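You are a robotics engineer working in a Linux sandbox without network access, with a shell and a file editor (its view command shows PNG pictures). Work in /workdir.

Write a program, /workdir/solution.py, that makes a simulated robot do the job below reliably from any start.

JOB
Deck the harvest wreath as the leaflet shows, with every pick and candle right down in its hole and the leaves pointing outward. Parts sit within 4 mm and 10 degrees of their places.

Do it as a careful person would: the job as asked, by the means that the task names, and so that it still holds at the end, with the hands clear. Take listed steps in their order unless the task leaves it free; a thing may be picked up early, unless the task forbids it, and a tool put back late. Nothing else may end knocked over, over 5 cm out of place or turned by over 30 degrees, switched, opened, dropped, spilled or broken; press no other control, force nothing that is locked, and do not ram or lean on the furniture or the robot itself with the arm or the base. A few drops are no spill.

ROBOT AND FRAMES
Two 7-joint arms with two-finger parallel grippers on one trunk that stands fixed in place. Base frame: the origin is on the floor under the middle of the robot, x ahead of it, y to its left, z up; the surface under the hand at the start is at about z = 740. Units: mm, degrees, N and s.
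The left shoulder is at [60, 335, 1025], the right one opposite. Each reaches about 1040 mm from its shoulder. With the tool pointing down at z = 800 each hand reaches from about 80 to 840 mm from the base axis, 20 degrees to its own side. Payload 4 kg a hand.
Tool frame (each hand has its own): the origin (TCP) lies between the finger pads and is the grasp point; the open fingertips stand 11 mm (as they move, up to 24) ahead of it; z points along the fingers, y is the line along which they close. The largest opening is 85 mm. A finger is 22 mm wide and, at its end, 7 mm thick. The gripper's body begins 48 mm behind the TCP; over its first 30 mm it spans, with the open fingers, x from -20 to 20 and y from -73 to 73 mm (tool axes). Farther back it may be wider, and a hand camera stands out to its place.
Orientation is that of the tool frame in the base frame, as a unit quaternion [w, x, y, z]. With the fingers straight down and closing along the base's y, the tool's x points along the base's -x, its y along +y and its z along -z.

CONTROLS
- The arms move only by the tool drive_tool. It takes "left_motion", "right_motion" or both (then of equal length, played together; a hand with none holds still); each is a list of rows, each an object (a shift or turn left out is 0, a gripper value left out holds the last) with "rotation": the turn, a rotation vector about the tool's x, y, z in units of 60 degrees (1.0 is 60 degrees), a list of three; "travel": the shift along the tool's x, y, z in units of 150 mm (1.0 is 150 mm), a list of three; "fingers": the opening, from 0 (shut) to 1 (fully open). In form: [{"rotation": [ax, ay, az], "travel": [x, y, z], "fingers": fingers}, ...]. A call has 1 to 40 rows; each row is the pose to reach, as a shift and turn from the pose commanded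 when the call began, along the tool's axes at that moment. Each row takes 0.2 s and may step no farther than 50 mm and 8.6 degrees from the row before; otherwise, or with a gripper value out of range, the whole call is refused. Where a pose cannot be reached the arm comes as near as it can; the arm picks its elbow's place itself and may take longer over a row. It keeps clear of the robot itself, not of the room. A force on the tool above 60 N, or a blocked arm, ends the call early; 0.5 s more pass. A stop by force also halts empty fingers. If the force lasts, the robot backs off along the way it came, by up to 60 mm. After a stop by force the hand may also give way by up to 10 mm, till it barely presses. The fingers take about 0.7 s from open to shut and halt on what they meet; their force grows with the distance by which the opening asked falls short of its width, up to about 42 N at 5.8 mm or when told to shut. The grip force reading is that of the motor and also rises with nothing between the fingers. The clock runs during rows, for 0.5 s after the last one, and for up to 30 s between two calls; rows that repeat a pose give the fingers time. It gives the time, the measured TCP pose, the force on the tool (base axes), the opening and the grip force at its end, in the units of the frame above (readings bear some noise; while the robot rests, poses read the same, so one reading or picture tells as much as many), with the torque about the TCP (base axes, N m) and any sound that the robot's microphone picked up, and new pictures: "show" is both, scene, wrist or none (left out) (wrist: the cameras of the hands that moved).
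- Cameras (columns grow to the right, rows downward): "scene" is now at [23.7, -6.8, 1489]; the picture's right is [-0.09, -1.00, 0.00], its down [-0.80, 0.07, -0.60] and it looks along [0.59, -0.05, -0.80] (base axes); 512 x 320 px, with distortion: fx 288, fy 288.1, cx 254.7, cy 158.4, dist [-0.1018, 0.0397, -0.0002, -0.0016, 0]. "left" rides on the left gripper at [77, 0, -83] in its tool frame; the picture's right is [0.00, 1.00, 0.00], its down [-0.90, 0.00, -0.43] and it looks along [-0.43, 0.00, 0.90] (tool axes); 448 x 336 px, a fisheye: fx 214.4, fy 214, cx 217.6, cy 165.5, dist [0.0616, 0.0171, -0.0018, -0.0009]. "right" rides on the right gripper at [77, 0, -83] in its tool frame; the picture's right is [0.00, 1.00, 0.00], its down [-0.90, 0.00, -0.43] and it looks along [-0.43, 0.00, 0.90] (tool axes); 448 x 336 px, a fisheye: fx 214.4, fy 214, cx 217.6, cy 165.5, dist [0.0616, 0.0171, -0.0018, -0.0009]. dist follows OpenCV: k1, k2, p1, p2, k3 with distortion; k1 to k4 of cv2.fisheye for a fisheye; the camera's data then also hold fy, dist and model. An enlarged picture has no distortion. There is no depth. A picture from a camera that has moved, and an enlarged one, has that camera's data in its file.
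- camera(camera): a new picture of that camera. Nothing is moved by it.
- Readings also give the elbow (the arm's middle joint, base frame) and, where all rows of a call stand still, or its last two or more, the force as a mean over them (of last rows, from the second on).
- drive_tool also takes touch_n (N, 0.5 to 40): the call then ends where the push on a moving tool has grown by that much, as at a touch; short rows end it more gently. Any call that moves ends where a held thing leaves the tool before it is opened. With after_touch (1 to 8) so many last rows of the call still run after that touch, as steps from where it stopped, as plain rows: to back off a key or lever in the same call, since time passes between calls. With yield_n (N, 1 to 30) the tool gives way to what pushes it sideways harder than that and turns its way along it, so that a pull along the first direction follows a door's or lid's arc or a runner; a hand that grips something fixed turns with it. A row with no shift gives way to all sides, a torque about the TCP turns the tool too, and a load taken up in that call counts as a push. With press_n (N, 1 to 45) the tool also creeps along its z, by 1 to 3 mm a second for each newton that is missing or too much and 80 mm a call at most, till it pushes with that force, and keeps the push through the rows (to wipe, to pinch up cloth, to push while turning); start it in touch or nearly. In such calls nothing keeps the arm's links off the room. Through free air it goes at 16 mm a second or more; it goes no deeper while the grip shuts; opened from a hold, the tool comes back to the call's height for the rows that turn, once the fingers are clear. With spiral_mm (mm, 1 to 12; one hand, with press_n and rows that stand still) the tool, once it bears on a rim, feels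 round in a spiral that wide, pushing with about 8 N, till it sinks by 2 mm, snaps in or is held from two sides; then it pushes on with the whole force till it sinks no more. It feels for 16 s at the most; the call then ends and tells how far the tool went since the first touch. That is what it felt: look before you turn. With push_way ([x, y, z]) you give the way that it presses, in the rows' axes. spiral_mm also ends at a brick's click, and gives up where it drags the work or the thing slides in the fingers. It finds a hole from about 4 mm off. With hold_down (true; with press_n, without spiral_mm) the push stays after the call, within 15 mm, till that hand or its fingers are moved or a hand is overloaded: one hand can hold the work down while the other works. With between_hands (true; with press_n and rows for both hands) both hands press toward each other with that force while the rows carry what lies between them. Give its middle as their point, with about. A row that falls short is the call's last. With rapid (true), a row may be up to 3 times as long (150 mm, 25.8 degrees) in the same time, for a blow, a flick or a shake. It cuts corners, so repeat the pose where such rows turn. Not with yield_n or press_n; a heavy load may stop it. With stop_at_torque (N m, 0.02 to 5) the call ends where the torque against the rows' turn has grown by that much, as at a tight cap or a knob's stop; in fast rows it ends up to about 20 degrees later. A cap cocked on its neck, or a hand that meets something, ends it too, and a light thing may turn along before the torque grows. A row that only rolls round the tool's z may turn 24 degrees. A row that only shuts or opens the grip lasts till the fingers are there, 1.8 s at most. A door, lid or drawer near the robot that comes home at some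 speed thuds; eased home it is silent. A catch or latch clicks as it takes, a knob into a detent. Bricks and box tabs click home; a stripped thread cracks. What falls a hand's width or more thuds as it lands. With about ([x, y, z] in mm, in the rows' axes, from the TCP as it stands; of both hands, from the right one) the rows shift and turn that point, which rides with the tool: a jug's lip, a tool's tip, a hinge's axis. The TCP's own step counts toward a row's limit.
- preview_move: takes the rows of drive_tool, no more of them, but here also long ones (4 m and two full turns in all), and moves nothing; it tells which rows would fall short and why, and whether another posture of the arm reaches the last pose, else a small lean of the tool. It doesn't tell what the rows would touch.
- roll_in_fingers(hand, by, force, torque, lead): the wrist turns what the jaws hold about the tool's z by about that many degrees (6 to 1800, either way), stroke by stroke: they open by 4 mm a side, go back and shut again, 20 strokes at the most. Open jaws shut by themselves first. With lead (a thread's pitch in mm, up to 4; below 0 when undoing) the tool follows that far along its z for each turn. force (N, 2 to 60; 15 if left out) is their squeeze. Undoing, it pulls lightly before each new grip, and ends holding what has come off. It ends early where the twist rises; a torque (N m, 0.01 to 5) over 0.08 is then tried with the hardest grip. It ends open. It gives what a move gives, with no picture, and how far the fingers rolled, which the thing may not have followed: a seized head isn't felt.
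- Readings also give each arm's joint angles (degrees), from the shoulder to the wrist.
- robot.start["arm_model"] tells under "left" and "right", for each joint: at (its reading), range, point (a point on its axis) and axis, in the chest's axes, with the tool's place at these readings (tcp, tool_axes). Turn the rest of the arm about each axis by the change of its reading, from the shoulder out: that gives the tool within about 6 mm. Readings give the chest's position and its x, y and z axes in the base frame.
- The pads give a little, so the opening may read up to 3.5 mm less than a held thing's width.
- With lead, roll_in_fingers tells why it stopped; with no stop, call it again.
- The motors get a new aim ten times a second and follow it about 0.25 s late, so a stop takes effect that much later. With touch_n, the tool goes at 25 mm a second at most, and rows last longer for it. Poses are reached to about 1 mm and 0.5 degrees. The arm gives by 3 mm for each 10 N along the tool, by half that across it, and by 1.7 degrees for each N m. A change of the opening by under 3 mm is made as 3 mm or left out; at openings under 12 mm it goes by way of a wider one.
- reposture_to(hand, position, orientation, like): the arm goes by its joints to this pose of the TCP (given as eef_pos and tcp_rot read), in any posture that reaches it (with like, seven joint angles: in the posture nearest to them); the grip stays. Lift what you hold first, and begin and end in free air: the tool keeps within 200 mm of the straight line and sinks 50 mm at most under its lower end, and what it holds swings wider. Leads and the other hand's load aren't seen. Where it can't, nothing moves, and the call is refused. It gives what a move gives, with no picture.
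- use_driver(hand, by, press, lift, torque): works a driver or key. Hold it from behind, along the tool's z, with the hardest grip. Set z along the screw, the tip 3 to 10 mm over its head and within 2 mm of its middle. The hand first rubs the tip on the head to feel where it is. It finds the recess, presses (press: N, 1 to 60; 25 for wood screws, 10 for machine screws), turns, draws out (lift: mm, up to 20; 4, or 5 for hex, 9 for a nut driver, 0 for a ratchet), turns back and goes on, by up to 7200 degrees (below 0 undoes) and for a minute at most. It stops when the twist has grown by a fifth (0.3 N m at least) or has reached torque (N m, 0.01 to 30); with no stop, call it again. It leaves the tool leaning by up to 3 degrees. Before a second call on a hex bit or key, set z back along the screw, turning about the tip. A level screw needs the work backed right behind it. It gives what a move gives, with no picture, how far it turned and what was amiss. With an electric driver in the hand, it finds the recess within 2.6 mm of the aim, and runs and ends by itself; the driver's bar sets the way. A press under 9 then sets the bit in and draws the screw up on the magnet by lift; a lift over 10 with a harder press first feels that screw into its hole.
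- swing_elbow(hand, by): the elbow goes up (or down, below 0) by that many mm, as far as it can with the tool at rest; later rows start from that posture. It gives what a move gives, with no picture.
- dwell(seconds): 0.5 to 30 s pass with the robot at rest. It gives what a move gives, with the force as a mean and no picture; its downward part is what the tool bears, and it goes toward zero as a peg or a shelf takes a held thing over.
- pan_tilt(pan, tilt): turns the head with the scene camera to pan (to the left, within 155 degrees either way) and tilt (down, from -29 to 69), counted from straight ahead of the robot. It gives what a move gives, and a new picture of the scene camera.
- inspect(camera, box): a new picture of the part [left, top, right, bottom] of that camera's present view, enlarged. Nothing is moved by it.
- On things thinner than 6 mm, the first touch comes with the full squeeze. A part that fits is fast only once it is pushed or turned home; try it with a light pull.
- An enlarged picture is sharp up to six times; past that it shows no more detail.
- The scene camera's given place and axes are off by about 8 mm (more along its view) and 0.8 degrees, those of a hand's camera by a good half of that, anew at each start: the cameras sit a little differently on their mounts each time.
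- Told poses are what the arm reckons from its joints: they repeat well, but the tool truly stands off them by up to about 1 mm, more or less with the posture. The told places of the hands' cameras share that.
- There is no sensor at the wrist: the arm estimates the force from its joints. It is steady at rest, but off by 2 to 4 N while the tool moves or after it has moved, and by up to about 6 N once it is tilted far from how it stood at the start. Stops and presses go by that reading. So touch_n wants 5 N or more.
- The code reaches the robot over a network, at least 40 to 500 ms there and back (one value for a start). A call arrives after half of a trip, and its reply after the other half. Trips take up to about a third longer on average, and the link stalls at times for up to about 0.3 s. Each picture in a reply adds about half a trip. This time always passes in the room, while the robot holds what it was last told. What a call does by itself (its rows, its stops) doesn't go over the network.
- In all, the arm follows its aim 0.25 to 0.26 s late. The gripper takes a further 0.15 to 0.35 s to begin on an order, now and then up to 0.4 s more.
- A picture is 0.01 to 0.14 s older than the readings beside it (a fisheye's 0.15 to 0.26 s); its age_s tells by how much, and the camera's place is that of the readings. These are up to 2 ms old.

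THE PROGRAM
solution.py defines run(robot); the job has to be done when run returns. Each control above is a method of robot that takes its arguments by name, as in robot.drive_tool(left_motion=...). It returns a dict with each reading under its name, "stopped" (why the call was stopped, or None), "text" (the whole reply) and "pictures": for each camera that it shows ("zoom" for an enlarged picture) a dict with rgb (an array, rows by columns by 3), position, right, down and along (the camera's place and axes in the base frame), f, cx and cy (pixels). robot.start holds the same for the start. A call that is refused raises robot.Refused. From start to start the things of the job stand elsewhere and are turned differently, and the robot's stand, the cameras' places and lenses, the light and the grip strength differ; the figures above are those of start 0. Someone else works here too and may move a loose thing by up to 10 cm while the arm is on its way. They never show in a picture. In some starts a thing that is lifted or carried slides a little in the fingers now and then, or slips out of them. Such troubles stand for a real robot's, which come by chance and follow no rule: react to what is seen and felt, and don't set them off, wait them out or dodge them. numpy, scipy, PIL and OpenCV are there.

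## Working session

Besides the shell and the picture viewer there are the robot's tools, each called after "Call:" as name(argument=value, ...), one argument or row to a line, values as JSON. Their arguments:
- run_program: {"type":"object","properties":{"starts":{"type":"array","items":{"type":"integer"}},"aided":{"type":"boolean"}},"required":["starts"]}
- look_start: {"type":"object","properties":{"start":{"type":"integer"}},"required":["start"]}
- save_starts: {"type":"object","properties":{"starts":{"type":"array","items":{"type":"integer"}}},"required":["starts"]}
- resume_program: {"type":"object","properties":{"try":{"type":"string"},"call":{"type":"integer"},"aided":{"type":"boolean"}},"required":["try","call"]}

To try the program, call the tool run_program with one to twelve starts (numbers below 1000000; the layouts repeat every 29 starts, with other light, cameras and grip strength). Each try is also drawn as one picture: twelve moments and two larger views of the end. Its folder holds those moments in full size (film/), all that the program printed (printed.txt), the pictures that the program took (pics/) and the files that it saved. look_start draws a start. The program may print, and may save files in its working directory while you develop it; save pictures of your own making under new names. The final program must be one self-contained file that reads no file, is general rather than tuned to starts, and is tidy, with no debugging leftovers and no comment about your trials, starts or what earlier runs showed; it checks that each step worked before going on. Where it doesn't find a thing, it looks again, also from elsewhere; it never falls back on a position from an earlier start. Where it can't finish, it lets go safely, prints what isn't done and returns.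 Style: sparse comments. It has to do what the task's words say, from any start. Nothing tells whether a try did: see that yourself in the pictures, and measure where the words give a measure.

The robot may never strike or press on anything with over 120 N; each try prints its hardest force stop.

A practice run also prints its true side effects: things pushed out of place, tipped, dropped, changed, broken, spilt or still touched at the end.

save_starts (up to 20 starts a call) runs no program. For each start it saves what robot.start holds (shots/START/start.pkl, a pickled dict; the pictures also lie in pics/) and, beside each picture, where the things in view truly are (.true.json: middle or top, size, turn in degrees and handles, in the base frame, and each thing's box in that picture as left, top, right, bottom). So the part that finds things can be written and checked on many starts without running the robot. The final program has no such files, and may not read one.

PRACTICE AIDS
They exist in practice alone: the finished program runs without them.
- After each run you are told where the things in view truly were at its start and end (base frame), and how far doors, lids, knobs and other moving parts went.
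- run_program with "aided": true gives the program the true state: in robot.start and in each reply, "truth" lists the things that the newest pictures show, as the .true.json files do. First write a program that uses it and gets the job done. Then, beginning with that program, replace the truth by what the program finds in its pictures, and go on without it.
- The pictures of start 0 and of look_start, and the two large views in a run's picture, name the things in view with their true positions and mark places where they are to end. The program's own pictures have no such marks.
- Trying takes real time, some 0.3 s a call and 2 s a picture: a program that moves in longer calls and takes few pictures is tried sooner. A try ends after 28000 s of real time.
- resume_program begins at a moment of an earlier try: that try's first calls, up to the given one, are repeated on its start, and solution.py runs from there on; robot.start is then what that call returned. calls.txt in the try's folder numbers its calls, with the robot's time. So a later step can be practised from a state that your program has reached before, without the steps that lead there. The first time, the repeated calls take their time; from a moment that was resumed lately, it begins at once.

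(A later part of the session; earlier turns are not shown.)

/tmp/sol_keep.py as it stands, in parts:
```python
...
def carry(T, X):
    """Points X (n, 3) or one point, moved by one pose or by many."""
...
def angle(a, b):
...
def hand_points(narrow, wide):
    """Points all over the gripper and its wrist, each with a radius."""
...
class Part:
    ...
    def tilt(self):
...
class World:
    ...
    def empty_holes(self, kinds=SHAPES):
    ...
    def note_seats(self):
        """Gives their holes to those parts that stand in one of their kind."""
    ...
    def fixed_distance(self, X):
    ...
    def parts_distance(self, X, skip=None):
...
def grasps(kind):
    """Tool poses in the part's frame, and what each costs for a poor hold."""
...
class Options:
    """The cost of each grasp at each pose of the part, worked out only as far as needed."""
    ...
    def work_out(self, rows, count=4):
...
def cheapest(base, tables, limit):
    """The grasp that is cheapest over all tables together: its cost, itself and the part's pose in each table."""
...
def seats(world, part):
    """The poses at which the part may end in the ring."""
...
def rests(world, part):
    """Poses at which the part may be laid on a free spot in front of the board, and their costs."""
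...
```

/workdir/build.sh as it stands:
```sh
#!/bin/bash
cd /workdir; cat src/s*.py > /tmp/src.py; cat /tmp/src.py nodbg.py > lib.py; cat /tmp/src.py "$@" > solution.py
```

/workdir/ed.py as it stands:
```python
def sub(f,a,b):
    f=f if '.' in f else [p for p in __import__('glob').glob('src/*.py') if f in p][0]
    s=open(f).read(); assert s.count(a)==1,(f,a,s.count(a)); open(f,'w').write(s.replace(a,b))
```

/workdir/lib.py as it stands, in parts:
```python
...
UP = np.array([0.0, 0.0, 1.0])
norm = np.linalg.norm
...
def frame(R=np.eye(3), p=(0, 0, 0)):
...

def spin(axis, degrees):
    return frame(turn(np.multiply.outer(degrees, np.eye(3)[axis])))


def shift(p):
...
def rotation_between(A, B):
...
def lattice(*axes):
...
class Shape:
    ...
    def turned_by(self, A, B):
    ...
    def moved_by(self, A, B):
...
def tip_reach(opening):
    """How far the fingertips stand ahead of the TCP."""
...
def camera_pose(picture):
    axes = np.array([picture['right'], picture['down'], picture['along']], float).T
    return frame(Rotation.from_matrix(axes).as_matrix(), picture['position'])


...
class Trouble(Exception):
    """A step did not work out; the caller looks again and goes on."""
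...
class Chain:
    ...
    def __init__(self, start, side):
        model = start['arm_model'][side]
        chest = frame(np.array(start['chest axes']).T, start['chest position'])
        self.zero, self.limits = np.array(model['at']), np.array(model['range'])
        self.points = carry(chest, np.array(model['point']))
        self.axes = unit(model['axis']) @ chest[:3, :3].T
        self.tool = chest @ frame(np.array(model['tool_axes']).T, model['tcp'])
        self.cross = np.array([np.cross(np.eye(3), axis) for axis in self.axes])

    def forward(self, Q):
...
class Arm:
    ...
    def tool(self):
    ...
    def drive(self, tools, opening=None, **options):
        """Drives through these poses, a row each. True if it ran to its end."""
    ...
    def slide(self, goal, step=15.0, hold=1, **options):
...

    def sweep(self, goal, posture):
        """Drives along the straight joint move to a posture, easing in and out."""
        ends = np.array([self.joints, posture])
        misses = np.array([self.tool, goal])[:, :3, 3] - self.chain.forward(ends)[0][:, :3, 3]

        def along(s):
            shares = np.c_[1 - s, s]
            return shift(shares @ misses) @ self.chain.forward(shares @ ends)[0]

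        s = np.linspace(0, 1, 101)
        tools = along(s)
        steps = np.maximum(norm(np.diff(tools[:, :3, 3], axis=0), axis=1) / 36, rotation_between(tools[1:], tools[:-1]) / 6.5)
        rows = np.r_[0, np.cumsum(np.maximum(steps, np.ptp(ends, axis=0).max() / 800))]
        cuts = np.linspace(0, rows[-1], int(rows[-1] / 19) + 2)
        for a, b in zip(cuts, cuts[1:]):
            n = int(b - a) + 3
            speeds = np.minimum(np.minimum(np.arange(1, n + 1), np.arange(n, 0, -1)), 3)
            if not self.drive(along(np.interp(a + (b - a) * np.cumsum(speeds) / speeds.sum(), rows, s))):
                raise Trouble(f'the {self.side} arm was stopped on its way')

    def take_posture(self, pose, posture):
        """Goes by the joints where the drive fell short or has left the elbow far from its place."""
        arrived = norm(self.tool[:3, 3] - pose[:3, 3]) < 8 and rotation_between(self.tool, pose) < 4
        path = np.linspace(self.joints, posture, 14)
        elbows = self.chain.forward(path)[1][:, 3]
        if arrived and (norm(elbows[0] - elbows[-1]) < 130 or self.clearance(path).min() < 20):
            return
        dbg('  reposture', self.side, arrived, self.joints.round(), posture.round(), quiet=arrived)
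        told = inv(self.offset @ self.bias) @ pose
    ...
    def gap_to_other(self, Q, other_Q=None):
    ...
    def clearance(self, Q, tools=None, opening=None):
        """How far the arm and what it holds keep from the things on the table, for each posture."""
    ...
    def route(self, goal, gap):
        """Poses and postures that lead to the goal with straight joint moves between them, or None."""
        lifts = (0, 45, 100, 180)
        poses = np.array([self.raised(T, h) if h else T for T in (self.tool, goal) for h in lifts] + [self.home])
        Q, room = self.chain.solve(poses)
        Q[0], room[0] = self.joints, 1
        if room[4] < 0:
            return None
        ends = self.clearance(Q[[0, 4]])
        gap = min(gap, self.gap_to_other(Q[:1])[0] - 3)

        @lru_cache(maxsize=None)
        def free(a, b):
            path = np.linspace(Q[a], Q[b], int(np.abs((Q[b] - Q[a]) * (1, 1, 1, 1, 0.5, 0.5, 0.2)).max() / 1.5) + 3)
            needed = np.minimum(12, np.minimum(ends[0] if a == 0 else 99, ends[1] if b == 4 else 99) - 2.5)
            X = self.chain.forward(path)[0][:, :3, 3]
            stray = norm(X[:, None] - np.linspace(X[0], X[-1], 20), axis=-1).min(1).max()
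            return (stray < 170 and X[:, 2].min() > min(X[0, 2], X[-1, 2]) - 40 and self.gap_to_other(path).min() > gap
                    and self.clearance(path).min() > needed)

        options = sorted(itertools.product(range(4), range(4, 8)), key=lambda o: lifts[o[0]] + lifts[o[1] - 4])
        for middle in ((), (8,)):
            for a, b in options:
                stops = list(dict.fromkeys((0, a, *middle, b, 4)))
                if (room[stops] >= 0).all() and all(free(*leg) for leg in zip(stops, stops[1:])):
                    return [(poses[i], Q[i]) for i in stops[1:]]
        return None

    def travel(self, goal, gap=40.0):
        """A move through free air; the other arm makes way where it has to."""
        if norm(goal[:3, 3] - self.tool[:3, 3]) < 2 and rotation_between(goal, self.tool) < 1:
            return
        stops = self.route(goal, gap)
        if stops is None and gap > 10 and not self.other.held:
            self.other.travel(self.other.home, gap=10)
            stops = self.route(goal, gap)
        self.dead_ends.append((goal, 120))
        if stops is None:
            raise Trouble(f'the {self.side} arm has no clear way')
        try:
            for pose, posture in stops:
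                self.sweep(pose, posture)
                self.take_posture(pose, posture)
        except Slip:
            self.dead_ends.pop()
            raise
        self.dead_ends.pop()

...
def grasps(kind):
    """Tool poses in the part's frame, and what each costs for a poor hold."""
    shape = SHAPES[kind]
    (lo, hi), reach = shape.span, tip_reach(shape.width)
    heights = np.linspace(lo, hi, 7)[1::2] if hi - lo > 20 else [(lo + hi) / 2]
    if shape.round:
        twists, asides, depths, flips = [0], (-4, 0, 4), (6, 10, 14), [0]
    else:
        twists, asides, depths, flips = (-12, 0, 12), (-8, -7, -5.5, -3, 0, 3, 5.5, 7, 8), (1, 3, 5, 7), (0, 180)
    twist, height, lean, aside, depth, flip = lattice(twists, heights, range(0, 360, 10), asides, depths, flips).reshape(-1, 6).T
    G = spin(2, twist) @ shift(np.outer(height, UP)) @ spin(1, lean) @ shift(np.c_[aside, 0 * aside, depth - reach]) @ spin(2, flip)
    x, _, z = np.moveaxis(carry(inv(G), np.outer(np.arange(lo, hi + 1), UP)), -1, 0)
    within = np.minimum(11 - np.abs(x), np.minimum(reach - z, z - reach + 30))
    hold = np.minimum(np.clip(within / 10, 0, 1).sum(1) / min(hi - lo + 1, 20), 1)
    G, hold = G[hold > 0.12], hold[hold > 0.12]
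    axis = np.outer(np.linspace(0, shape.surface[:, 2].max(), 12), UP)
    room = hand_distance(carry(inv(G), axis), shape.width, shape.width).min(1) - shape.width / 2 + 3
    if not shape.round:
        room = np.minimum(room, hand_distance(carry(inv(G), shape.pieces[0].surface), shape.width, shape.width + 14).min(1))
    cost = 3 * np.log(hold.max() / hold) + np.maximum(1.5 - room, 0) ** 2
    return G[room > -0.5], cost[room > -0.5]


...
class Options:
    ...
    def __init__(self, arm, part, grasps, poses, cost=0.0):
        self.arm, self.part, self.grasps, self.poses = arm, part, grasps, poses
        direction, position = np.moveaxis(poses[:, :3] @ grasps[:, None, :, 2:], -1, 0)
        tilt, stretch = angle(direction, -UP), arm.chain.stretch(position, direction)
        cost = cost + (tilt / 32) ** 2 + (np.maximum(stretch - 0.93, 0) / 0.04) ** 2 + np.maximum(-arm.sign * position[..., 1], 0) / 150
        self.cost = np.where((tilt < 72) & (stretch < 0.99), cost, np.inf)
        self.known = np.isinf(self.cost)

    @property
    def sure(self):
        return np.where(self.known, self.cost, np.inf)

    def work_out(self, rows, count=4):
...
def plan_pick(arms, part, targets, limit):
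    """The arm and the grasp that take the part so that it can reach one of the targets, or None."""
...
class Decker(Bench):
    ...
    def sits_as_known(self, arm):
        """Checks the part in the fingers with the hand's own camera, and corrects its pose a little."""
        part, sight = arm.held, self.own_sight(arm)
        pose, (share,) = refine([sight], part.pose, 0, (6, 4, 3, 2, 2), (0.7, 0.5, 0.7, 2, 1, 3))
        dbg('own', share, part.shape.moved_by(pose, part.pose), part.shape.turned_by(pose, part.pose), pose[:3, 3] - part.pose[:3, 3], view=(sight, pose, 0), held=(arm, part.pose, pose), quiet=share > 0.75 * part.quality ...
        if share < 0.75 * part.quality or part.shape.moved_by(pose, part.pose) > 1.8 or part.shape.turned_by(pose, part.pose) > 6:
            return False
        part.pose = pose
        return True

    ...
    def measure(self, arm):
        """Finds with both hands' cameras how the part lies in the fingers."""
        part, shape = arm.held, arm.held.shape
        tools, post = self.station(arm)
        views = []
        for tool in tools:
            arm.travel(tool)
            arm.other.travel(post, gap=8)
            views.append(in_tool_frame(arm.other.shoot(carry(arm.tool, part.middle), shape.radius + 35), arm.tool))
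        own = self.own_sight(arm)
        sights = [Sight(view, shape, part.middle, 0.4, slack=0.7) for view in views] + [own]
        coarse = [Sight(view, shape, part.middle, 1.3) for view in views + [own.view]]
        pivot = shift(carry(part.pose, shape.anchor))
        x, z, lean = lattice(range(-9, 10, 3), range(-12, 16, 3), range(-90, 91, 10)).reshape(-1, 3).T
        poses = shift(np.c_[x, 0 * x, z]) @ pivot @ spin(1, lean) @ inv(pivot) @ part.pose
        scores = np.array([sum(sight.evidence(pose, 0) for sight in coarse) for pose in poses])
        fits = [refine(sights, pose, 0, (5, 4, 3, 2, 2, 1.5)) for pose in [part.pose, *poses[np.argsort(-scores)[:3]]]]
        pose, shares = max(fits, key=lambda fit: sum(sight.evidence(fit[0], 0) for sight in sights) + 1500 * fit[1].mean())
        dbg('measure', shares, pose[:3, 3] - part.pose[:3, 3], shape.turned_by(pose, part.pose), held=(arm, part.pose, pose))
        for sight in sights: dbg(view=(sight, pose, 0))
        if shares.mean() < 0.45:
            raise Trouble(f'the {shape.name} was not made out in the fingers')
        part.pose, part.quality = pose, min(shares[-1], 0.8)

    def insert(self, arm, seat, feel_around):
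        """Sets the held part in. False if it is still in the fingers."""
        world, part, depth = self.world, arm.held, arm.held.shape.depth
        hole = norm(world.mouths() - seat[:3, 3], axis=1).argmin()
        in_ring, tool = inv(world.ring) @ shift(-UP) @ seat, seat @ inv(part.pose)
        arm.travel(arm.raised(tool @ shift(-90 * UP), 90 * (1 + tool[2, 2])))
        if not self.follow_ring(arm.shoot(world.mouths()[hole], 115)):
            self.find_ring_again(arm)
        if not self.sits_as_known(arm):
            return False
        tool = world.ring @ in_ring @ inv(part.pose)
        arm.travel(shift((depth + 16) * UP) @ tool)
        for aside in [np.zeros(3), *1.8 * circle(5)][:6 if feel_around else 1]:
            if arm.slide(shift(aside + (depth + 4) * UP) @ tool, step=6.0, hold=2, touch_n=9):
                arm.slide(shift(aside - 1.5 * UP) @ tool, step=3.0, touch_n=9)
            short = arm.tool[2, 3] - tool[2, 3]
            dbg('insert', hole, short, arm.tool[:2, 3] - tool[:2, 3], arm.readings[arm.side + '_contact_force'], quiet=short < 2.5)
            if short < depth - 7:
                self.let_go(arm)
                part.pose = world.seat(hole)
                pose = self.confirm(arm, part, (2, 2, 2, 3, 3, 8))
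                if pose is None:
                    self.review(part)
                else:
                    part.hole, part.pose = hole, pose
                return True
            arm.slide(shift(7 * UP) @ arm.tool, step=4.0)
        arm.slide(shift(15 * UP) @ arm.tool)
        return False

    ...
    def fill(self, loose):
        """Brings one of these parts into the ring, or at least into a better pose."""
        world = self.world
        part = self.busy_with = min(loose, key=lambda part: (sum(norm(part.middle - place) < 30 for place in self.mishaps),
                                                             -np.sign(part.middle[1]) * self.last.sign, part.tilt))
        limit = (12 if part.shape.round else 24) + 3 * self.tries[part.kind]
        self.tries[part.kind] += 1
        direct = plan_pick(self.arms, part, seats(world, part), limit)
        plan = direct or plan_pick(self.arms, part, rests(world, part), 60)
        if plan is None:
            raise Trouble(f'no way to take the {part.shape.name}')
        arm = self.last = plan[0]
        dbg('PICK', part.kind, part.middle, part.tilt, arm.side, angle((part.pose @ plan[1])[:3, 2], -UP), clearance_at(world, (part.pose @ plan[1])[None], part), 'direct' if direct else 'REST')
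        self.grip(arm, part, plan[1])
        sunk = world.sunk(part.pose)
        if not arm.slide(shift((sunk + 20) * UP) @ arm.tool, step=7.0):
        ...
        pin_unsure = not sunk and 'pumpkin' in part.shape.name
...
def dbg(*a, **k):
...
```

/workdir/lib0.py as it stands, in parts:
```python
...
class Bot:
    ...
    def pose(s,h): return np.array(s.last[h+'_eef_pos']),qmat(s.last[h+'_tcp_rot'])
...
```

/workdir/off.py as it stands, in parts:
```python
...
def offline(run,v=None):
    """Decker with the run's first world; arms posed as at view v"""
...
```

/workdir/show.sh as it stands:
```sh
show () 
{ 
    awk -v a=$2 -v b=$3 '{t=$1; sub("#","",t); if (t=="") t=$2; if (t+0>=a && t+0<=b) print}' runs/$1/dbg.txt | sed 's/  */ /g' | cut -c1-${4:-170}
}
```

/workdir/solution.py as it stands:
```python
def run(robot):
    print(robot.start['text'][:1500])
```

```bash
cd /workdir; cp /tmp/sol_keep.py solution.py; for s in 59 60 61 62 63 64 65 66 67 68; do echo == $s; grep -E "^ .* insert" runs/014_start$s/dbg.txt | sed -E 's/ +/ /g; s/ c ?[0-9]+ / /' | cut -c1-110; done
```

```text
== 59
 279 v37 f14 insert 0 13.49 [ 0.11 -0.03] [ 0. -0.3 0.9]
 832 v106 f57 insert 14 16.18 [-0.08 -0.07] [0.3 2.6 1.2]
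== 60
 707 v85 f43 insert 13 17.80 [-0.46 -0.48] [-0.3 0.5 0.3]
 711 v85 f43 insert 13 19.20 [2.14 0.42] [-1.4 1.8 2.6]
 715 v85 f43 insert 13 19.00 [0.94 1.32] [-0.9 0. 1.8]
 720 v85 f43 insert 13 19.00 [-1.36 0.82] [ 1.4 0.5 -0.3]
== 61
 776 v90 f46 insert 1 12.91 [-0.07 0.52] [-1.5 0.2 0.9]
 865 v102 f53 insert 6 15.05 [ 0.19 -0.09] [-0.7 -1. 0.1]
 902 v107 f57 insert 2 18.16 [ 0.01 -0.22] [-3.3 -0.3 1.6]
 906 v107 f57 insert 2 20.26 [ 1.51 -0.02] [-1.9 0.2 1.7]
 910 v107 f57 insert 2 19.66 [0.31 0.88] [-2.3 -1.1 2.9]
 1024 v119 f66 insert 14 15.02 [-0.26 0.18] [-0.1 0.4 -0.1]
== 62
 933 v119 f67 insert 14 15.00 [0.15 0.04] [1.1 0.1 0.9]
 974 v124 f71 insert 14 3.68 [0.04 0.31] [-0.7 1. 8.3]
== 63
 430 v54 f12 insert 4 13.59 [0.17 0.14] [-0.2 1.4 0.3]
 1080 v131 f57 insert 10 15.52 [ 0.05 -0.42] [-1.5 -0.8 -1. ]
 1147 v140 f64 insert 14 14.72 [-0.29 0.32] [-2.2 0.2 -0.6]
 1172 v145 f68 insert 14 17.83 [ 0.12 -0.3 ] [-2.2 0.9 -0.6]
 1176 v145 f68 insert 14 18.53 [ 1.02 -0.1 ] [-2. -0.7 0.2]
 1180 v145 f68 insert 14 18.23 [0.42 0.4 ] [-2.8 -1.3 -0.2]
== 64
 429 v60 f30 insert 7 14.79 [0.75 0.63] [0.3 0.2 1.7]
 596 v80 f43 insert 5 12.78 [-0.37 -0.15] [-0.7 -1.6 -0.7]
 923 v112 f65 insert 10 15.23 [-0.42 -0.01] [-1.1 -0.2 1.2]
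 998 v121 f72 insert 14 14.50 [0.1 0.24] [-0.3 -1.4 0.4]
== 65
 553 v73 f32 insert 13 15.78 [-0.01 0.6 ] [-0.6 0.4 1.3]
 1031 v132 f55 insert 2 15.04 [ 0.13 -0.09] [-1. 0.7 -0.3]
 1062 v137 f59 insert 2 17.72 [0.21 0.15] [ 0.7 -1.6 0.1]
 1066 v137 f59 insert 2 20.22 [1.61 0.05] [0.7 0.3 0. ]
== 66
 384 v55 f26 insert 7 14.58 [ 0.41 -0.2 ] [-0.8 0.8 2.4]
 801 v102 f55 insert 2 14.83 [-0.85 0.22] [-0.7 0.3 1.7]
 882 v111 f62 insert 10 16.04 [ 0.37 -0.56] [-0.1 1.8 -1.3]
== 67
 457 v52 f23 insert 3 12.81 [ 0.75 -0.44] [-0.2 0.4 -0.4]
 484 v57 f27 insert 3 15.39 [ 0.66 -0.35] [-0.5 0.1 0.8]
 489 v57 f27 insert 3 16.99 [1.56 0.35] [-0.9 -0.4 0.5]
 494 v57 f27 insert 3 15.29 [0.16 0.35] [-0.9 -0.1 1. ]
 728 v77 f37 insert 13 17.94 [0.67 0.45] [-0.3 -1.8 2.2]
 807 v86 f44 insert 5 14.11 [ 0.06 -0.95] [-0.8 -0.2 0.8]
 888 v95 f51 insert 1 13.28 [-0.16 0.28] [ 1. 0.1 -0.2]
 1060 v115 f64 insert 10 15.16 [-0.03 -0.32] [-0.2 -0.6 -0.9]
== 68
 438 v58 f29 insert 3 12.04 [0.6 0.26] [-1.2 0. 0.7]
 818 v99 f52 insert 9 14.72 [ 0.42 -0.27] [0.3 2. 0.4]
 1285 v152 f86 insert 10 14.64 [0.76 0.44] [-0.3 1.6 0.9]
```

```bash
cd /workdir; source show.sh; show 014_start65 575 760 130 | grep -v "stop " | grep -v "seat " | head -70
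```

```text
# 575 c 28 v77 f35 rims [13 14] [10 13 14] 0.28
 575 c 28 v78 f36 own 0.52 0.09 0.39 [0.07 0.24 0.03]
 586 c 29 v81 f36 measure [0.91 0.84 1. ] [-0.05 0.03 0.22] 0.70
# 593 c 29 v82 f39 rims [13 14] [10 13 14] 0.14
# 593 c 29 v83 f40 own 0.71 0.27 0.21 [0.15 0.12 0.2 ]
# 599 c 29 v83 f40 insert 13 -0.32 [ 0.43 -0.5 ] [-0.2 1.4 2.2]
# 604 c 29 v84 f41 confirm yellow 1.00 [ 0.13 -0.05 -0.88] 0.50
 604 c 46 v84 f41 PICK red [467.28 160.2 754.14] 63.54 left 34.53 [-1.08] REST
# 626 c 46 v84 f41 reposture left True [ 55. 38. 5. 94. 32. 65. -22.] [ 25. 48. -46. 93. 59. 86. -43.]
# 632 c 46 v85 f42 confirm red 0.92 [ 0.07 0.05 -0.02] 0.58
# 638 c 46 v85 f42 grip 14.30 [-0.3 1.4 2. ] [ 0.48 -0.63 -0.08]
 639 c 46 v85 f42 lay down
 683 c 47 v88 f42 add True red [ 411.36 -116.15 748.45] 56.96 0.96 1474.84
 683 c 49 v88 f42 PICK yellow [ 568.88 -410.15 790.63] 1.83 right 1.83 [4.47] direct
# 695 c 49 v89 f43 confirm yellow 1.00 [ 0.65 -0.03 -0.06] 0.27
# 701 c 49 v89 f43 grip 14.70 [0.3 1.9 1.2] [-0.36 -0.05 -0.53]
# 707 c 49 v90 f43 rims [5 6] [2 5 6] 0.51
# 707 c 49 v91 f44 own 0.68 0.13 0.13 [-0.18 0.02 -0.04]
# 713 c 49 v91 f44 insert 5 -1.27 [0.53 0.22] [ 1.6 -0.5 0.3]
# 718 c 49 v92 f45 confirm yellow 0.98 [-0.17 -0.68 -0.74] 1.58
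 718 c 51 v92 f45 PICK red [ 512.67 -427.02 766.7 ] 28.08 right 19.68 [9.35] direct
 730 c 51 v93 f46 confirm red 0.26 [ 0.65 -0.98 -0.22] 1.12
 730 c 51 v93 f46 TROUBLE the red leaf has moved
 755 c 53 v96 f46 add True red [ 517.48 -428.27 763.76] 45.68 0.94 1206.54
 755 c 56 v96 f46 PICK red [ 411.36 -116.15 748.45] 56.96 right 29.05 [12.6] direct
```

```bash
cd /workdir; source show.sh; show 014_start67 640 760 130 | grep -v "stop " | grep -v "seat "; echo; show 014_start63 115 430 130 | grep -v "stop " | grep -v "seat "
```

```text
# 646 c 27 v68 f33 rims [1 2] [1 2] 1.42
# 646 c 27 v69 f34 own 0.91 0.07 0.07 [ 0.04 -0.02 -0.02]
# 654 c 27 v69 f34 insert 15 0.21 [-0.26 0.33] [-1.3 -0.9 1.9]
# 660 c 27 v70 f35 confirm cone 0.89 [-0.5 0.16 -0.24] 0.65
# 676 c 27 v73 f35 rims [ 1 2 5 9 10 13 14] [ 1 2 5 6 9 10 13 14] 0.10
 676 c 29 v73 f35 PICK yellow [696.7 166.22 757.84] 56.47 right 13.41 [2.83] direct
# 698 c 29 v74 f36 confirm yellow 0.96 [-0.3 0.34 -0.07] 0.14
# 706 c 29 v74 f36 grip 14.40 [0.4 0.4 0.9] [ 0.02 -0.53 -0.57]
 716 c 29 v75 f36 rims [] []
 716 c 29 v75 f36 ring lost
 720 c 30 v76 f36 ring at [715.59 -99.6 775.06] [ 1 2 6 9 10 13 14]
# 720 c 30 v77 f37 own 0.87 0.41 4.00 [-0.21 1.24 -0.21]
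 728 c 30 v77 f37 insert 13 17.94 [0.67 0.45] [-0.3 -1.8 2.2]
 753 c 31 v80 f37 measure [0.87 1. 0.91] [ 3.87 -1.39 6.65] 13.35

 127 c 14 v20 f0 set up [602.94 -4.57 775.7 ] -2.69 16 [ 0.03 -0.2 0.29] [-0.69 0.22 0.23] [ 0.09 -0.25 -0.3 ] [-0.09 0.25 0.3 ]
 127 c 14 v20 f0 PICK white [576.38 186.48 784.22] 0.00 left 0.00 [6.81] direct
# 142 c 14 v21 f1 confirm white 0.98 [ 0.41 -0.06 -0.02] 0.01
# 148 c 14 v21 f1 grip 37.10 [0.4 0.2 1.4] [ 0.14 0.53 -0.66]
# 155 c 14 v22 f1 rims [12 13 14 15] [11 12 13 14 15] 0.60
# 155 c 15 v23 f2 own 0.80 0.19 0.03 [-0.18 0.02 -0.07]
# 161 c 15 v23 f2 insert 12 0.38 [0.52 0.18] [0.3 2.4 3. ]
# 167 c 15 v24 f3 confirm white 1.00 [ 0.43 -0.03 0.55] 0.73
 167 c 16 v24 f3 PICK orange [426.23 236.79 759.08] 110.63 left 40.67 [5.47] direct
# 176 c 16 v25 f4 confirm orange 0.77 [ 0.54 -0.09 -0.1 ] 0.41
# 182 c 16 v25 f4 grip 37.10 [0.6 0. 0.2] [-0.11 0.57 0.14]
# 208 c 17 v26 f4 reposture right True [ -86. 47. -117. 99. 42. 102. 61.] [-43. 0. -13. 100. 0. 80. 119.]
 231 c 17 v28 f4 measure [0.9 1. 0.96] [-0.67 0.3 1.05] 0.55
# 236 c 18 v28 f7 reposture left True [-43. 77. -66. 100. -9. 39. 106.] [-31. 61. -38. 100. -47. 52. 139.]
# 240 c 18 v29 f7 rims [4 5 6 7] [3 4 5 6 7] 0.80
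# 240 c 18 v30 f8 own 0.97 0.10 0.24 [ 0.09 -0.13 -0.01]
# 245 c 18 v30 f8 insert 8 -0.97 [-0.08 -0.05] [-3.1 -0.5 -3.4]
# 251 c 18 v31 f9 confirm orange 0.99 [ 0.38 -0.11 -0.23] 0.73
 251 c 19 v31 f9 PICK orange [ 409.61 -206.42 772.54] 0.00 right 10.00 [37.95] direct
# 267 c 19 v32 f10 confirm orange 1.00 [ 0.23 -0.06 0.09] 0.00
# 273 c 19 v32 f10 grip 37.10 [-0.5 1.4 1.5] [-0.35 0.2 -0.03]
# 290 c 19 v32 f10 reposture left True [ -9. 50. 6. 114. -73. 82. -135.] [ -36. 57. -34. 113. -55. 54. -149.]
 301 c 19 v33 f10 TROUBLE the orange pumpkin slipped
 324 c 19 v36 f10 add False orange [381.47 0.13 740.72] 8.01 0.00 -1636.13
 406 c 22 v51 f10 add True orange [ 174.85 -177.25 750.69] 65.40 0.98 1145.39
 406 c 22 v51 f10 PICK white [ 559.49 -192.87 783.47] 0.00 right 0.00 [5.65] direct
# 413 c 22 v52 f11 confirm white 0.98 [-0.2 -0.3 0.12] 0.01
# 419 c 22 v52 f11 grip 35.50 [ 0.4 -0.1 1.5] [-0.14 0.22 -0.62]
# 424 c 22 v53 f11 rims [1 2 3 4] [1 2 3 4] 0.40
# 424 c 22 v54 f12 own 0.74 0.18 0.07 [0.17 0.06 0.1 ]
 430 c 22 v54 f12 insert 4 13.59 [0.17 0.14] [-0.2 1.4 0.3]
```

```bash
cd /workdir; source show.sh; show 014_start63 460 760 130 | grep -v "seat " | grep -v "rims" | head -50; grep -n "slipped" -B4 runs/014_start66/dbg.txt | sed 's/  */ /g' | cut -c1-140
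```

```text
# 462 c 24 v59 f16 insert 4 0.54 [0.31 0.18] [-1.6 -0.1 3.1]
# 468 c 24 v60 f17 confirm white 1.00 [0.33 0.03 0.62] 0.39
 468 c 29 v60 f17 PICK orange [ 174.85 -177.25 750.69] 65.40 left 5.41 [3.13] direct
# 493 c 29 v61 f18 confirm orange 0.84 [0.25 0.59 0.16] 0.43
# 499 c 29 v61 f18 grip 36.00 [ 0.2 0.5 -0.4] [-0.22 -0.22 -0.7 ]
# 516 c 29 v61 f18 reposture right True [ -12. 56. -0. 113. -73. 75. -132.] [ -37. 64. -36. 112. -54. 48. -146.]
 519 c 29 v62 f18 stop left stopped in row 10 (left hand): the held thing left the tool; the commanded pose is now the [387.22 -0.
 521 c 29 v62 f18 TROUBLE the orange pumpkin slipped
 536 c 30 v65 f18 add True orange [374.07 -13.17 759.3 ] 62.20 0.91 1251.48
 536 c 31 v65 f18 PICK orange [374.07 -13.17 759.3 ] 62.20 right 32.80 [6.1] direct
# 558 c 31 v66 f19 confirm orange 1.00 [ 0.32 -0.93 -0.07] 0.16
# 564 c 31 v66 f19 grip 36.80 [3.2 2.4 2.7] [-0.55 -0.24 -0.75]
# 568 c 31 v66 f19 reposture right True [ 5. 70. -93. 96. 70. 91. 78.] [ 16. 40. -47. 96. 34. 59. 105.]
 568 c 31 v66 f19 stop right stopped (right hand): the held thing left the tool; the commanded pose is now the measured [387.11 -0
 571 c 31 v66 f19 TROUBLE the orange pumpkin slipped
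 583 c 31 v69 f19 add False orange [387.96 -1.65 747.09] 29.80 0.00 -1467.65
 596 c 32 v72 f19 add True orange [369. -76.52 758.92] 61.66 0.98 1274.82
 596 c 33 v72 f19 PICK orange [369. -76.52 758.92] 61.66 right 31.68 [7.04] direct
# 604 c 33 v73 f20 confirm orange 1.00 [0.31 0.17 0.09] 0.29
# 610 c 33 v73 f20 grip 37.10 [-1.7 0.8 2.8] [ 0.15 -0.34 -1.01]
 627 c 34 v76 f20 measure [0.91 1. 0.84] [ 0.97 0.11 -0.03] 0.60
# 637 c 34 v78 f24 own 0.99 0.14 0.55 [ 0.1 -0.2 -0.04]
# 643 c 34 v78 f24 insert 0 -0.30 [0.01 0.29] [-1.5 -0.5 3.3]
# 648 c 34 v79 f25 confirm orange 1.00 [ 0.22 -0.3 0.74] 0.46
 662 c 35 v82 f25 PICK cone [ 698.51 -199.9 791.77] 0.00 right 0.00 [15.27] direct
# 668 c 35 v83 f26 confirm cone 0.94 [0.24 0.05 0.01] 0.00
# 674 c 35 v83 f26 grip 33.60 [ 0. -0.5 0.8] [0.52 0.02 0.18]
# 679 c 36 v85 f27 own 0.82 0.15 0.07 [0.14 0.05 0.06]
# 685 c 36 v85 f27 insert 3 0.20 [-0.73 0.03] [-0.5 0.5 3.7]
# 690 c 36 v86 f28 confirm cone 0.94 [ 0.12 -0.48 0.22] 0.21
 690 c 36 v86 f28 PICK cone [ 629.19 -196.71 791.19] 0.00 right 0.00 [15.49] direct
# 695 c 36 v87 f29 confirm cone 0.91 [-0.04 0.15 0.05] 0.00
# 701 c 36 v87 f29 grip 33.30 [ 1. 2.4 -0.6] [ 0.49 -0.67 -0.54]
# 707 c 36 v89 f30 own 1.00 0.09 0.08 [-0.12 0.03 -0.06]
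# 712 c 37 v89 f30 insert 7 -0.71 [-0.04 0.23] [-1.6 3. 5.2]
# 718 c 37 v90 f31 confirm cone 0.91 [0.29 0.15 0.36] 0.59
 718 c 37 v90 f31 PICK cone [645.66 183.36 791.35] 0.00 left 0.00 [15.26] direct
# 733 c 37 v91 f32 confirm cone 0.91 [ 0.39 -0.16 -0.02] 0.00
# 739 c 37 v91 f32 grip 32.00 [-0.7 -0.6 -0.5] [ 0.58 -0.06 0.97]
# 751 c 37 v93 f33 own 0.86 0.18 0.32 [-0.3 -0.11 -0.07]
# 756 c 37 v93 f33 insert 11 -0.42 [0.2 0.47] [-1.3 0.8 2.8]
108- 651 c 38 v84 f46 PICK yellow [ 551.29 -353.01 751.63] 63.91 right 43.98 [14.09] direct
109-# 669 c 38 v85 f47 confirm yellow 0.99 [0.1 0.33 0.3 ] 0.48
110-# 674 c 38 v85 f47 grip 14.40 [ 0.3 -0.6 0.9] [-0.07 0.58 -0.49]
111- 676 c 38 v85 f47 stop right stopped in row 6 (right hand): the held thing left the tool; the commanded pose is now the [ 552.69 -342.29
112: 678 c 38 v85 f47 TROUBLE the yellow leaf slipped
```

```bash
cd /workdir; source show.sh; grep -n "no way" -B3 runs/014_start65/dbg.txt | sed 's/  */ /g' | cut -c1-140 | head -40; grep -E "^ .* own" runs/014_start*/dbg.txt | sed -E 's/ +/ /g; s/runs.014_//; s/dbg.txt//' | cut -c1-100
```

```text
118-# 784 c 57 v99 f48 own 0.72 0.06 0.27 [-0.06 0.13 0.05]
119-# 793 c 57 v99 f48 insert 9 -0.73 [ 0.01 -0.47] [2.7 0.9 0.3]
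120-# 798 c 57 v100 f49 confirm red 0.89 [-0.79 -0.35 -0.69] 2.35
121: 798 c 61 v100 f49 TROUBLE no way to take the red leaf
122- 816 c 62 v103 f49 add True red [ 517.97 -428.43 763.92] 45.53 0.98 1396.68
123: 816 c 65 v103 f49 TROUBLE no way to take the red leaf
124- 829 c 66 v106 f49 add True red [ 517.93 -428.52 763.98] 45.37 0.98 1398.51
125: 829 c 70 v106 f49 TROUBLE no way to take the red leaf
126-# 846 c 70 v108 f49 reposture right True [ 4. 43. 16. 75. 1. 80. 43.] [-20. 47. -32. 73. 30. 86. 19.]
127- 850 c 71 v109 f49 add True red [ 517.68 -428.67 763.84] 45.36 0.97 1440.38
128: 850 c 75 v109 f49 TROUBLE no way to take the red leaf
129- 869 c 76 v112 f49 add True red [ 517.61 -428.51 763.78] 45.69 0.93 1275.07
130: 869 c 80 v112 f49 TROUBLE no way to take the red leaf
131- 887 c 81 v115 f49 add True red [ 517.55 -428.42 763.76] 45.65 0.93 1309.60
132: 887 c 84 v115 f49 TROUBLE no way to take the red leaf
start60/: 659 c 35 v80 f39 own 0.30 0.73 0.39 [0.49 0.05 0.37]
start62/: 555 c 31 v71 f35 own 0.44 0.09 0.42 [-0.07 0.26 -0.03]
start62/: 586 c 32 v76 f39 own 0.38 0.08 0.04 [-0.09 0.01 -0.03]
start62/: 606 c 33 v81 f43 own 0.48 0.11 0.53 [-0.09 0.32 -0.04]
start62/: 626 c 34 v86 f47 own 0.44 0.05 0.09 [-0.06 -0.04 -0.01]
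start64/: 372 c 22 v51 f23 own 0.42 0.09 0.74 [-0.04 -0.57 -0.02]
start65/: 575 c 28 v78 f36 own 0.52 0.09 0.39 [0.07 0.24 0.03]
start68/: 619 c 31 v82 f43 own 0.00 0.03 0.04 [-0.05 -0.01 -0.01]
start68/: 1010 c 65 v116 f63 own 0.31 0.17 0.14 [ 0.12 -0.08 0.12]
start68/: 1038 c 66 v121 f67 own 0.27 0.14 0.36 [ 0.15 -0.1 -0.02]
start68/: 1062 c 66 v126 f71 own 0.32 0.33 0.23 [ 0.26 -0.13 0.19]
start68/: 1084 c 67 v131 f75 own 0.39 0.48 0.40 [ 0.38 -0.15 0.29]
```

```bash
cd /workdir; export OMP_NUM_THREADS=1; grep -h "reposture.*False" runs/014*/dbg.txt | sed 's/  */ /g' | cut -c1-150; grep -c "reposture" runs/014*/dbg.txt | tr '\n' ' '; source show.sh; show 014_start65 885 960 130 | grep -v "stop " | head -12; cat > a_tmp.py <<'E'
from off import *
import time
d,L=offline('014_start65',103); w=d.world
f=[x for x in L['fits'] if x['tag']=='confirm' and x['kind']=='red' and x['t']>880][0]
w.parts=[Part(k,p) for k,p,h in L['parts'] if k not in('candle',) and h!=1]
for p in w.parts: w.note_seats()
w.parts+=[Part(k,p) for k,p in L['w0']['parts'] if k=='candle']
p=Part('red',f['pose']); w.parts.append(p); print(p.middle,p.tilt,w.empty_holes(), p.pose)
G,base=grasps('red')
for nm,tg in (('seat',seats(w,p)),('rest',rests(w,p))):
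  for arm in d.arms:
    poses=p.pose[None]; usable=np.isfinite(Options(arm,p,G,poses).cost).any(1)
    if not usable.any(): continue
    tabs=[Options(arm,p,G[usable],poses),Options(arm,p,G[usable],*tg)]
    t=time.time(); c,g,_=cheapest(base[usable],tabs,60); print(nm,arm.side,usable.sum(),c,time.time()-t,tabs[0].known.sum(),np.isfinite(tabs[0].sure).sum())
    T=Options(arm,p,G[usable],poses); T.work_out(np.arange(usable.sum())); fin=np.isfinite(T.cost[:,0]); print(' feasible picks',fin.sum(),np.sort((T.cost[:,0]+base[usable])[fin])[:8])
E
python3 a_tmp.py
```

```text
runs/014_start59/dbg.txt:8 runs/014_start60/dbg.txt:10 runs/014_start61/dbg.txt:13 runs/014_start62/dbg.txt:9 runs/014_start63/dbg.txt:12 runs/014_start64/dbg.txt:11 runs/014_start65/dbg.txt:10 runs/014_start66/dbg.txt:8 runs/014_start67/dbg.txt:6 runs/014_start68/dbg.txt:13  887 c 81 v115 f49 add True red [ 517.55 -428.42 763.76] 45.65 0.93 1309.60
 887 c 84 v115 f49 TROUBLE no way to take the red leaf
 903 c 85 v118 f49 add True red [ 517.55 -428.47 764.13] 45.30 0.91 1130.68
 903 c 89 v118 f49 PICK red [ 517.55 -428.47 764.13] 45.30 right 40.36 [-3.19] REST
# 914 c 89 v119 f50 confirm red 0.99 [ 0.23 -0.01 -0.12] 0.47
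# 919 c 89 v119 f50 grip 14.30 [-0.8 -3.3 4. ] [-0.75 -0.59 -0.15]
 921 c 89 v119 f50 lay down
 950 c 90 v122 f50 add True red [ 384.18 -125.45 748.88] 56.06 0.95 1538.59
 950 c 93 v122 f50 PICK red [ 384.18 -125.45 748.88] 56.06 right 46.10 [14.49] direct
# 960 c 93 v123 f51 confirm red 0.99 [ 0.37 -0.21 0.3 ] 0.20
[ 517.7 -428.5  763.9] 45.72629471572298 [1, 2, 6, 10, 14] [[  -0.5   -0.7    0.5  506.6]
 [   0.8   -0.2    0.5 -465.9]
 [  -0.3    0.7    0.7  741.3]
 [   0.     0.     0.     1. ]]
seat right 318 inf 1.2958955764770508 272 0
 feasible picks 0 []
rest right 318 inf 2.4129316806793213 310 0
 feasible picks 0 []
```

```bash
cd /workdir; export OMP_NUM_THREADS=1; python3 sf.py 014_start65 v:115-118 f:49 5 300; cat >> a_tmp.py <<'E'
tools=p.pose@G; tilt=angle(tools[:,:3,2],-UP); ok=tilt<72
pts,rad=hand_points(15,19); X=carry(tools[ok].astype(np.float32),pts)
fx=(w.fixed_distance(X.reshape(-1,3)).reshape(X.shape[:-1])-rad); lo=(w.parts_distance(X.reshape(-1,3),p).reshape(X.shape[:-1])-rad).min(1)
o=np.argsort(-np.minimum(2*fx.min(1)-1.5,lo+1))[:8]
for i in o: j=fx[i].argmin(); print('%.1f %.1f'%(fx[i].min(),lo[i]),'tilt %.0f'%tilt[ok][i],'base %.1f'%base[ok][i],pts[j],carry(inv(w.board),X[i,j]))
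print(carry(inv(w.board),p.pose[:3,3]),carry(inv(w.board)@p.pose,27*UP),carry(inv(w.board),p.middle))
E
python3 a_tmp.py | tail -9
```

```text
-0.2 38.0 tilt 52 base 6.6 [-7.9 16.5 24.7] [ -71.5 -337.5   -0.2]
-0.2 38.0 tilt 52 base 6.6 [  7.9 -16.5  24.7] [ -71.5 -337.5   -0.2]
-0.6 38.0 tilt 52 base 6.6 [-1.6 16.5 24.7] [ -71.8 -338.1   -0.6]
-0.6 38.0 tilt 52 base 6.6 [  1.6 -16.5  24.7] [ -71.8 -338.1   -0.6]
-0.7 38.0 tilt 52 base 6.6 [  4.7 -16.5  24.7] [ -71.8 -338.2   -0.7]
-0.7 38.0 tilt 52 base 6.6 [-4.7 16.5 24.7] [ -71.8 -338.2   -0.7]
-0.8 38.0 tilt 52 base 6.6 [-11.   16.5  24.7] [ -72.3 -339.2   -1.4]
-0.8 38.0 tilt 52 base 6.6 [ 11.  -16.5  24.7] [ -72.3 -339.2   -1.4]
[ -97.6 -351.5   -8.3] [ -84.  -337.8   10.6] [ -86.5 -314.    14.3]
```

View /workdir/v/a.png

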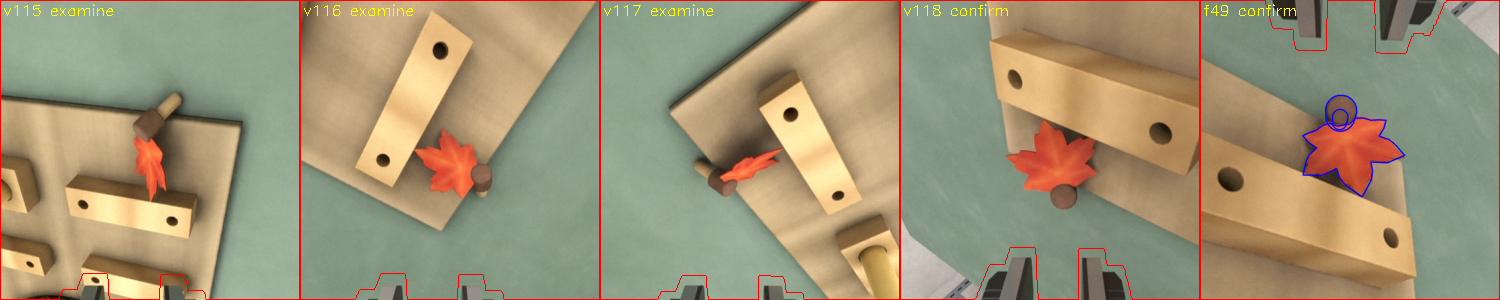

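```bash
cd /workdir; export OMP_NUM_THREADS=1; cat > e_tmp.py <<'E'
from ed import sub
# orthonormal axes
sub('s1','''def spin(axis, degrees):''','''def from_axes(axes, p):
    return frame(Rotation.from_matrix(np.array(axes, float).T).as_matrix(), p)


def spin(axis, degrees):''')
sub('s2','''    axes = np.array([picture['right'], picture['down'], picture['along']], float).T
    return frame(Rotation.from_matrix(axes).as_matrix(), picture['position'])''','''    return from_axes([picture['right'], picture['down'], picture['along']], picture['position'])''')
sub('s4',"frame(np.array(start['chest axes']).T, start['chest position'])","from_axes(start['chest axes'], start['chest position'])")
sub('s4',"frame(np.array(model['tool_axes']).T, model['tcp'])","from_axes(model['tool_axes'], model['tcp'])")
# sweep on the checked path
sub('s4','''    def sweep(self, goal, posture):
        """Drives along the straight joint move to a posture, easing in and out."""
        ends = np.array([self.joints, posture])
''','''    def sweep(self, goal, ends):
        """Drives the tool along the way that it takes in a straight joint move between two postures, easing in and out."""
''')
sub('s4','''            if not self.drive(along(np.interp(a + (b - a) * np.cumsum(speeds) / speeds.sum(), rows, s))):
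                raise Trouble(f'the {self.side} arm was stopped on its way')

    def take_posture(self, pose, posture):
        """Goes by the joints where the drive fell short or has left the elbow far from its place."""
        arrived = norm(self.tool[:3, 3] - pose[:3, 3]) < 8 and rotation_between(self.tool, pose) < 4
        path = np.linspace(self.joints, posture, 14)
        elbows = self.chain.forward(path)[1][:, 3]
        if arrived and (norm(elbows[0] - elbows[-1]) < 130 or self.clearance(path).min() < 20):
            return
''','''            tools = along(np.interp(a + (b - a) * np.cumsum(speeds) / speeds.sum(), rows, s))
            if not self.drive(tools):
                raise Trouble(f'the {self.side} arm was stopped on its way')
            if not self.stands_at(tools[-1]):
                return

    def stands_at(self, pose):
        return norm(self.tool[:3, 3] - pose[:3, 3]) < 8 and rotation_between(self.tool, pose) < 4

    def take_posture(self, pose, posture):
        """Goes by the joints where the drive fell short or has left the elbow far from its place."""
        arrived, path = self.stands_at(pose), np.linspace(self.joints, posture, 24)
        elbows = self.chain.forward(path)[1][:, 3]
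        if arrived and norm(elbows[0] - elbows[-1]) < 130:
            return
        if min(self.clearance(path).min(), self.gap_to_other(path).min()) < (20 if arrived else 5):
            if arrived:
                return
            raise Trouble(f'the {self.side} arm fell short')
''')
sub('s4','''        """Poses and postures that lead to the goal with straight joint moves between them, or None."""''','''        """Straight joint moves that lead to the goal, each as its last pose and its two postures, or None."""''')
sub('s4','''                if (room[stops] >= 0).all() and all(free(*leg) for leg in zip(stops, stops[1:])):
                    return [(poses[i], Q[i]) for i in stops[1:]]''','''                legs = list(zip(stops, stops[1:]))
                if (room[stops] >= 0).all() and all(free(*leg) for leg in legs):
                    return [(poses[j], Q[[i, j]]) for i, j in legs]''')
sub('s4','''        stops = self.route(goal, gap)
        if stops is None and gap > 10 and not self.other.held:
            self.other.travel(self.other.home, gap=10)
            stops = self.route(goal, gap)
        self.dead_ends.append((goal, 120))
        if stops is None:
            raise Trouble(f'the {self.side} arm has no clear way')
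        try:
            for pose, posture in stops:
                self.sweep(pose, posture)
                self.take_posture(pose, posture)''','''        legs = self.route(goal, gap)
        if legs is None and gap > 10 and not self.other.held:
            self.other.travel(self.other.home, gap=10)
            legs = self.route(goal, gap)
        self.dead_ends.append((goal, 120))
        if legs is None:
            raise Trouble(f'the {self.side} arm has no clear way')
        try:
            for pose, postures in legs:
                self.sweep(pose, postures)
                self.take_posture(pose, postures[1])''')
# wider leaf grasps
sub('s5','''twists, asides, depths, flips = (-12, 0, 12), (-8, -7, -5.5, -3, 0, 3, 5.5, 7, 8), (1, 3, 5, 7), (0, 180)''',
'''twists = (-90, -70, -52, -38, -24, -12, 0, 12, 24, 38, 52, 70)
        asides, depths, flips = (-9.5, -8, -7, -5.5, -3, 0, 3, 5.5, 7, 8, 9.5), (1, 3, 5, 7), (0, 180)''')
sub('s5','''    G, hold = G[hold > 0.12], hold[hold > 0.12]''','''    G, twist, hold = (column[hold > 0.12] for column in (G, twist, hold))''')
sub('s5','''np.maximum(1.5 - room, 0) ** 2
''','''np.maximum(1.5 - room, 0) ** 2 + (twist / 50) ** 2
''')
sub('s5','''        self.cost = np.where((tilt < 72) & (stretch < 0.99), cost, np.inf)
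''','''        self.cost = np.where((tilt < 72) & (stretch < 0.99), cost, np.inf)
        rows, columns = np.nonzero(np.isfinite(self.cost))
        tips = carry(poses[columns] @ grasps[rows], lattice((-11, 11), (-0.5, 0.5), [1]).reshape(-1, 3)
                     * (1, part.shape.width + 18, tip_reach(part.shape.width)))
        blocked = arm.world.fixed_distance(tips.reshape(-1, 3)).reshape(-1, 4).min(1) < -1
        self.cost[rows[blocked], columns[blocked]] = np.inf
''')
# firmer push once in the hole's mouth
sub('s7','''            short = arm.tool[2, 3] - tool[2, 3]
''','''            if 2 < arm.tool[2, 3] - tool[2, 3] < depth - 2.8:
                dbg('firm', hole, arm.tool[2, 3] - tool[2, 3])
                arm.slide(shift(aside - 1.5 * UP) @ tool, step=3.0, touch_n=18)
            short = arm.tool[2, 3] - tool[2, 3]
''')
sub('s7','''        if share < 0.75 * part.quality or part.shape.moved_by(pose, part.pose) > 1.8 or part.shape.turned_by(pose, part.pose) > 6:
            return False''','''        if share < 0.75 * part.quality or part.shape.moved_by(pose, part.pose) > 1.8 or part.shape.turned_by(pose, part.pose) > 6:
            part.quality = min(share, part.quality)
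            return False''')
sub('s7','''        part.pose, part.quality = pose, min(shares[-1], 0.8)''','''        unmoved = shape.moved_by(pose, part.pose) < 1.5 and shape.turned_by(pose, part.pose) < 5
        part.pose, part.quality = pose, min(shares[-1], part.quality if unmoved else 0.8)''')
sub('s7','''        plan = direct or plan_pick(self.arms, part, rests(world, part), 60)''','''        plan = direct or plan_pick(self.arms, part, rests(world, part), 60)''')
E
python3 e_tmp.py; ./build.sh dev.py; cat > a2.py <<'E'
from lib import *
import time
t=time.time(); G,c=grasps('red'); print(len(G),time.time()-t, np.sort(c)[[0,100,500,1000,2000]])
E
python3 a2.py; python3 a_tmp.py | head -9; cat tp.py
```

```text
8604 1.6992747783660889 [0.83489643 1.91850654 2.66672239 3.20772319 3.74454019]
[ 517.7 -428.5  763.9] 45.72629471572298 [1, 2, 6, 10, 14] [[  -0.5   -0.7    0.5  506.6]
 [   0.8   -0.2    0.5 -465.9]
 [  -0.3    0.7    0.7  741.3]
 [   0.     0.     0.     1. ]]
seat right 98 inf 0.12667560577392578 24 2
 feasible picks 45 [ 9.2  9.3  9.5  9.6 10.3 10.3 11.2 11.3]
rest right 98 12.696852504101507 0.7860896587371826 84 44
 feasible picks 45 [ 9.2  9.3  9.5  9.6 10.3 10.3 11.2 11.3]
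4.2 38.0 tilt 19 base 8.8 [ 7.9  7.5 24.7] [ -78.9 -341.5    4. ]
from ld import *
import lib,sys,time
from multiprocessing import Pool
np.set_printoptions(precision=1,suppress=True,linewidth=200)
class Rb: pass
R=pickle.load(open('fits.pkl','rb'))
def one(s):
    rb=Rb(); rb.start=pickle.load(open(f'shots/{s%29}/start.pkl','rb')); rd=dict(rb.start)
    arms=[Arm(rb,rd,x) for x in ('left','right')]
    V,w=pickle.load(open(f'/tmp/views{s}.pkl','rb'))
    for a in arms: a.world=w
    for s_,_,_,p in R:
        if s_==s and p.quality>0.57 and not any(norm(q.middle-carry(p.pose,SHAPES[p.kind].middle))<15 for q in w.parts):
            w.parts.append(Part(p.kind,p.pose))
    out=[f'== {s} ring {w.ring[:2,3]} n {len(w.parts)}']
    for kinds in STEPS:
        for p in [p for p in w.parts if p.kind in kinds]:
          for rep in range(3):
            t=time.process_time(); tg=seats; r=plan_pick(arms,p,seats(w,p),25)
            if r is None: tg=rests; r=plan_pick(arms,p,rests(w,p),40)
            if r is None: out.append(f'{p.kind} {p.middle} t{p.tilt:.0f} NO PLAN {time.process_time()-t:.1f}s'); break
            arm,tool=r; tool=p.pose@tool; c0=clearance_at(w,tool[None],p)[0]; o0=opening_at(w,tool,p)-p.shape.width
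            arm.held=Part(p.kind,inv(tool)@p.pose); w.parts.remove(p)
            pose=plan_place(arm,tg(w,arm.held),40); t2=pose@inv(arm.held.pose)
            g=carry(arm.held.pose,UP*np.mean(p.shape.span))
            hole=int(norm(w.mouths()[:16]-pose[:3,3],axis=1).argmin()) if tg is seats else None
            out.append(f'{p.kind:6s} t{p.tilt:3.0f} {arm.side[0]} tilt {angle(tool[:3,2],-UP):2.0f} clr {c0:4.1f} play {o0/2:.0f} | x {g[0]:+.0f} d {tip_reach(p.shape.width)-g[2]:2.0f} | {hole} tilt {angle(t2[:3,2],-UP):2.0f} clr {clearance_at(w,t2[None],p)[0]:4.1f} {time.process_time()-t:.1f}s')
            arm.held=None; p.pose=pose; p.hole=hole; w.parts.append(p)
            if hole is not None: break
    return '\n'.join(out)
if __name__=='__main__':
    with Pool(2) as P:
        for o in P.imap(one,list(map(int,sys.argv[1:])) or sorted(DATA)): print(o)
```

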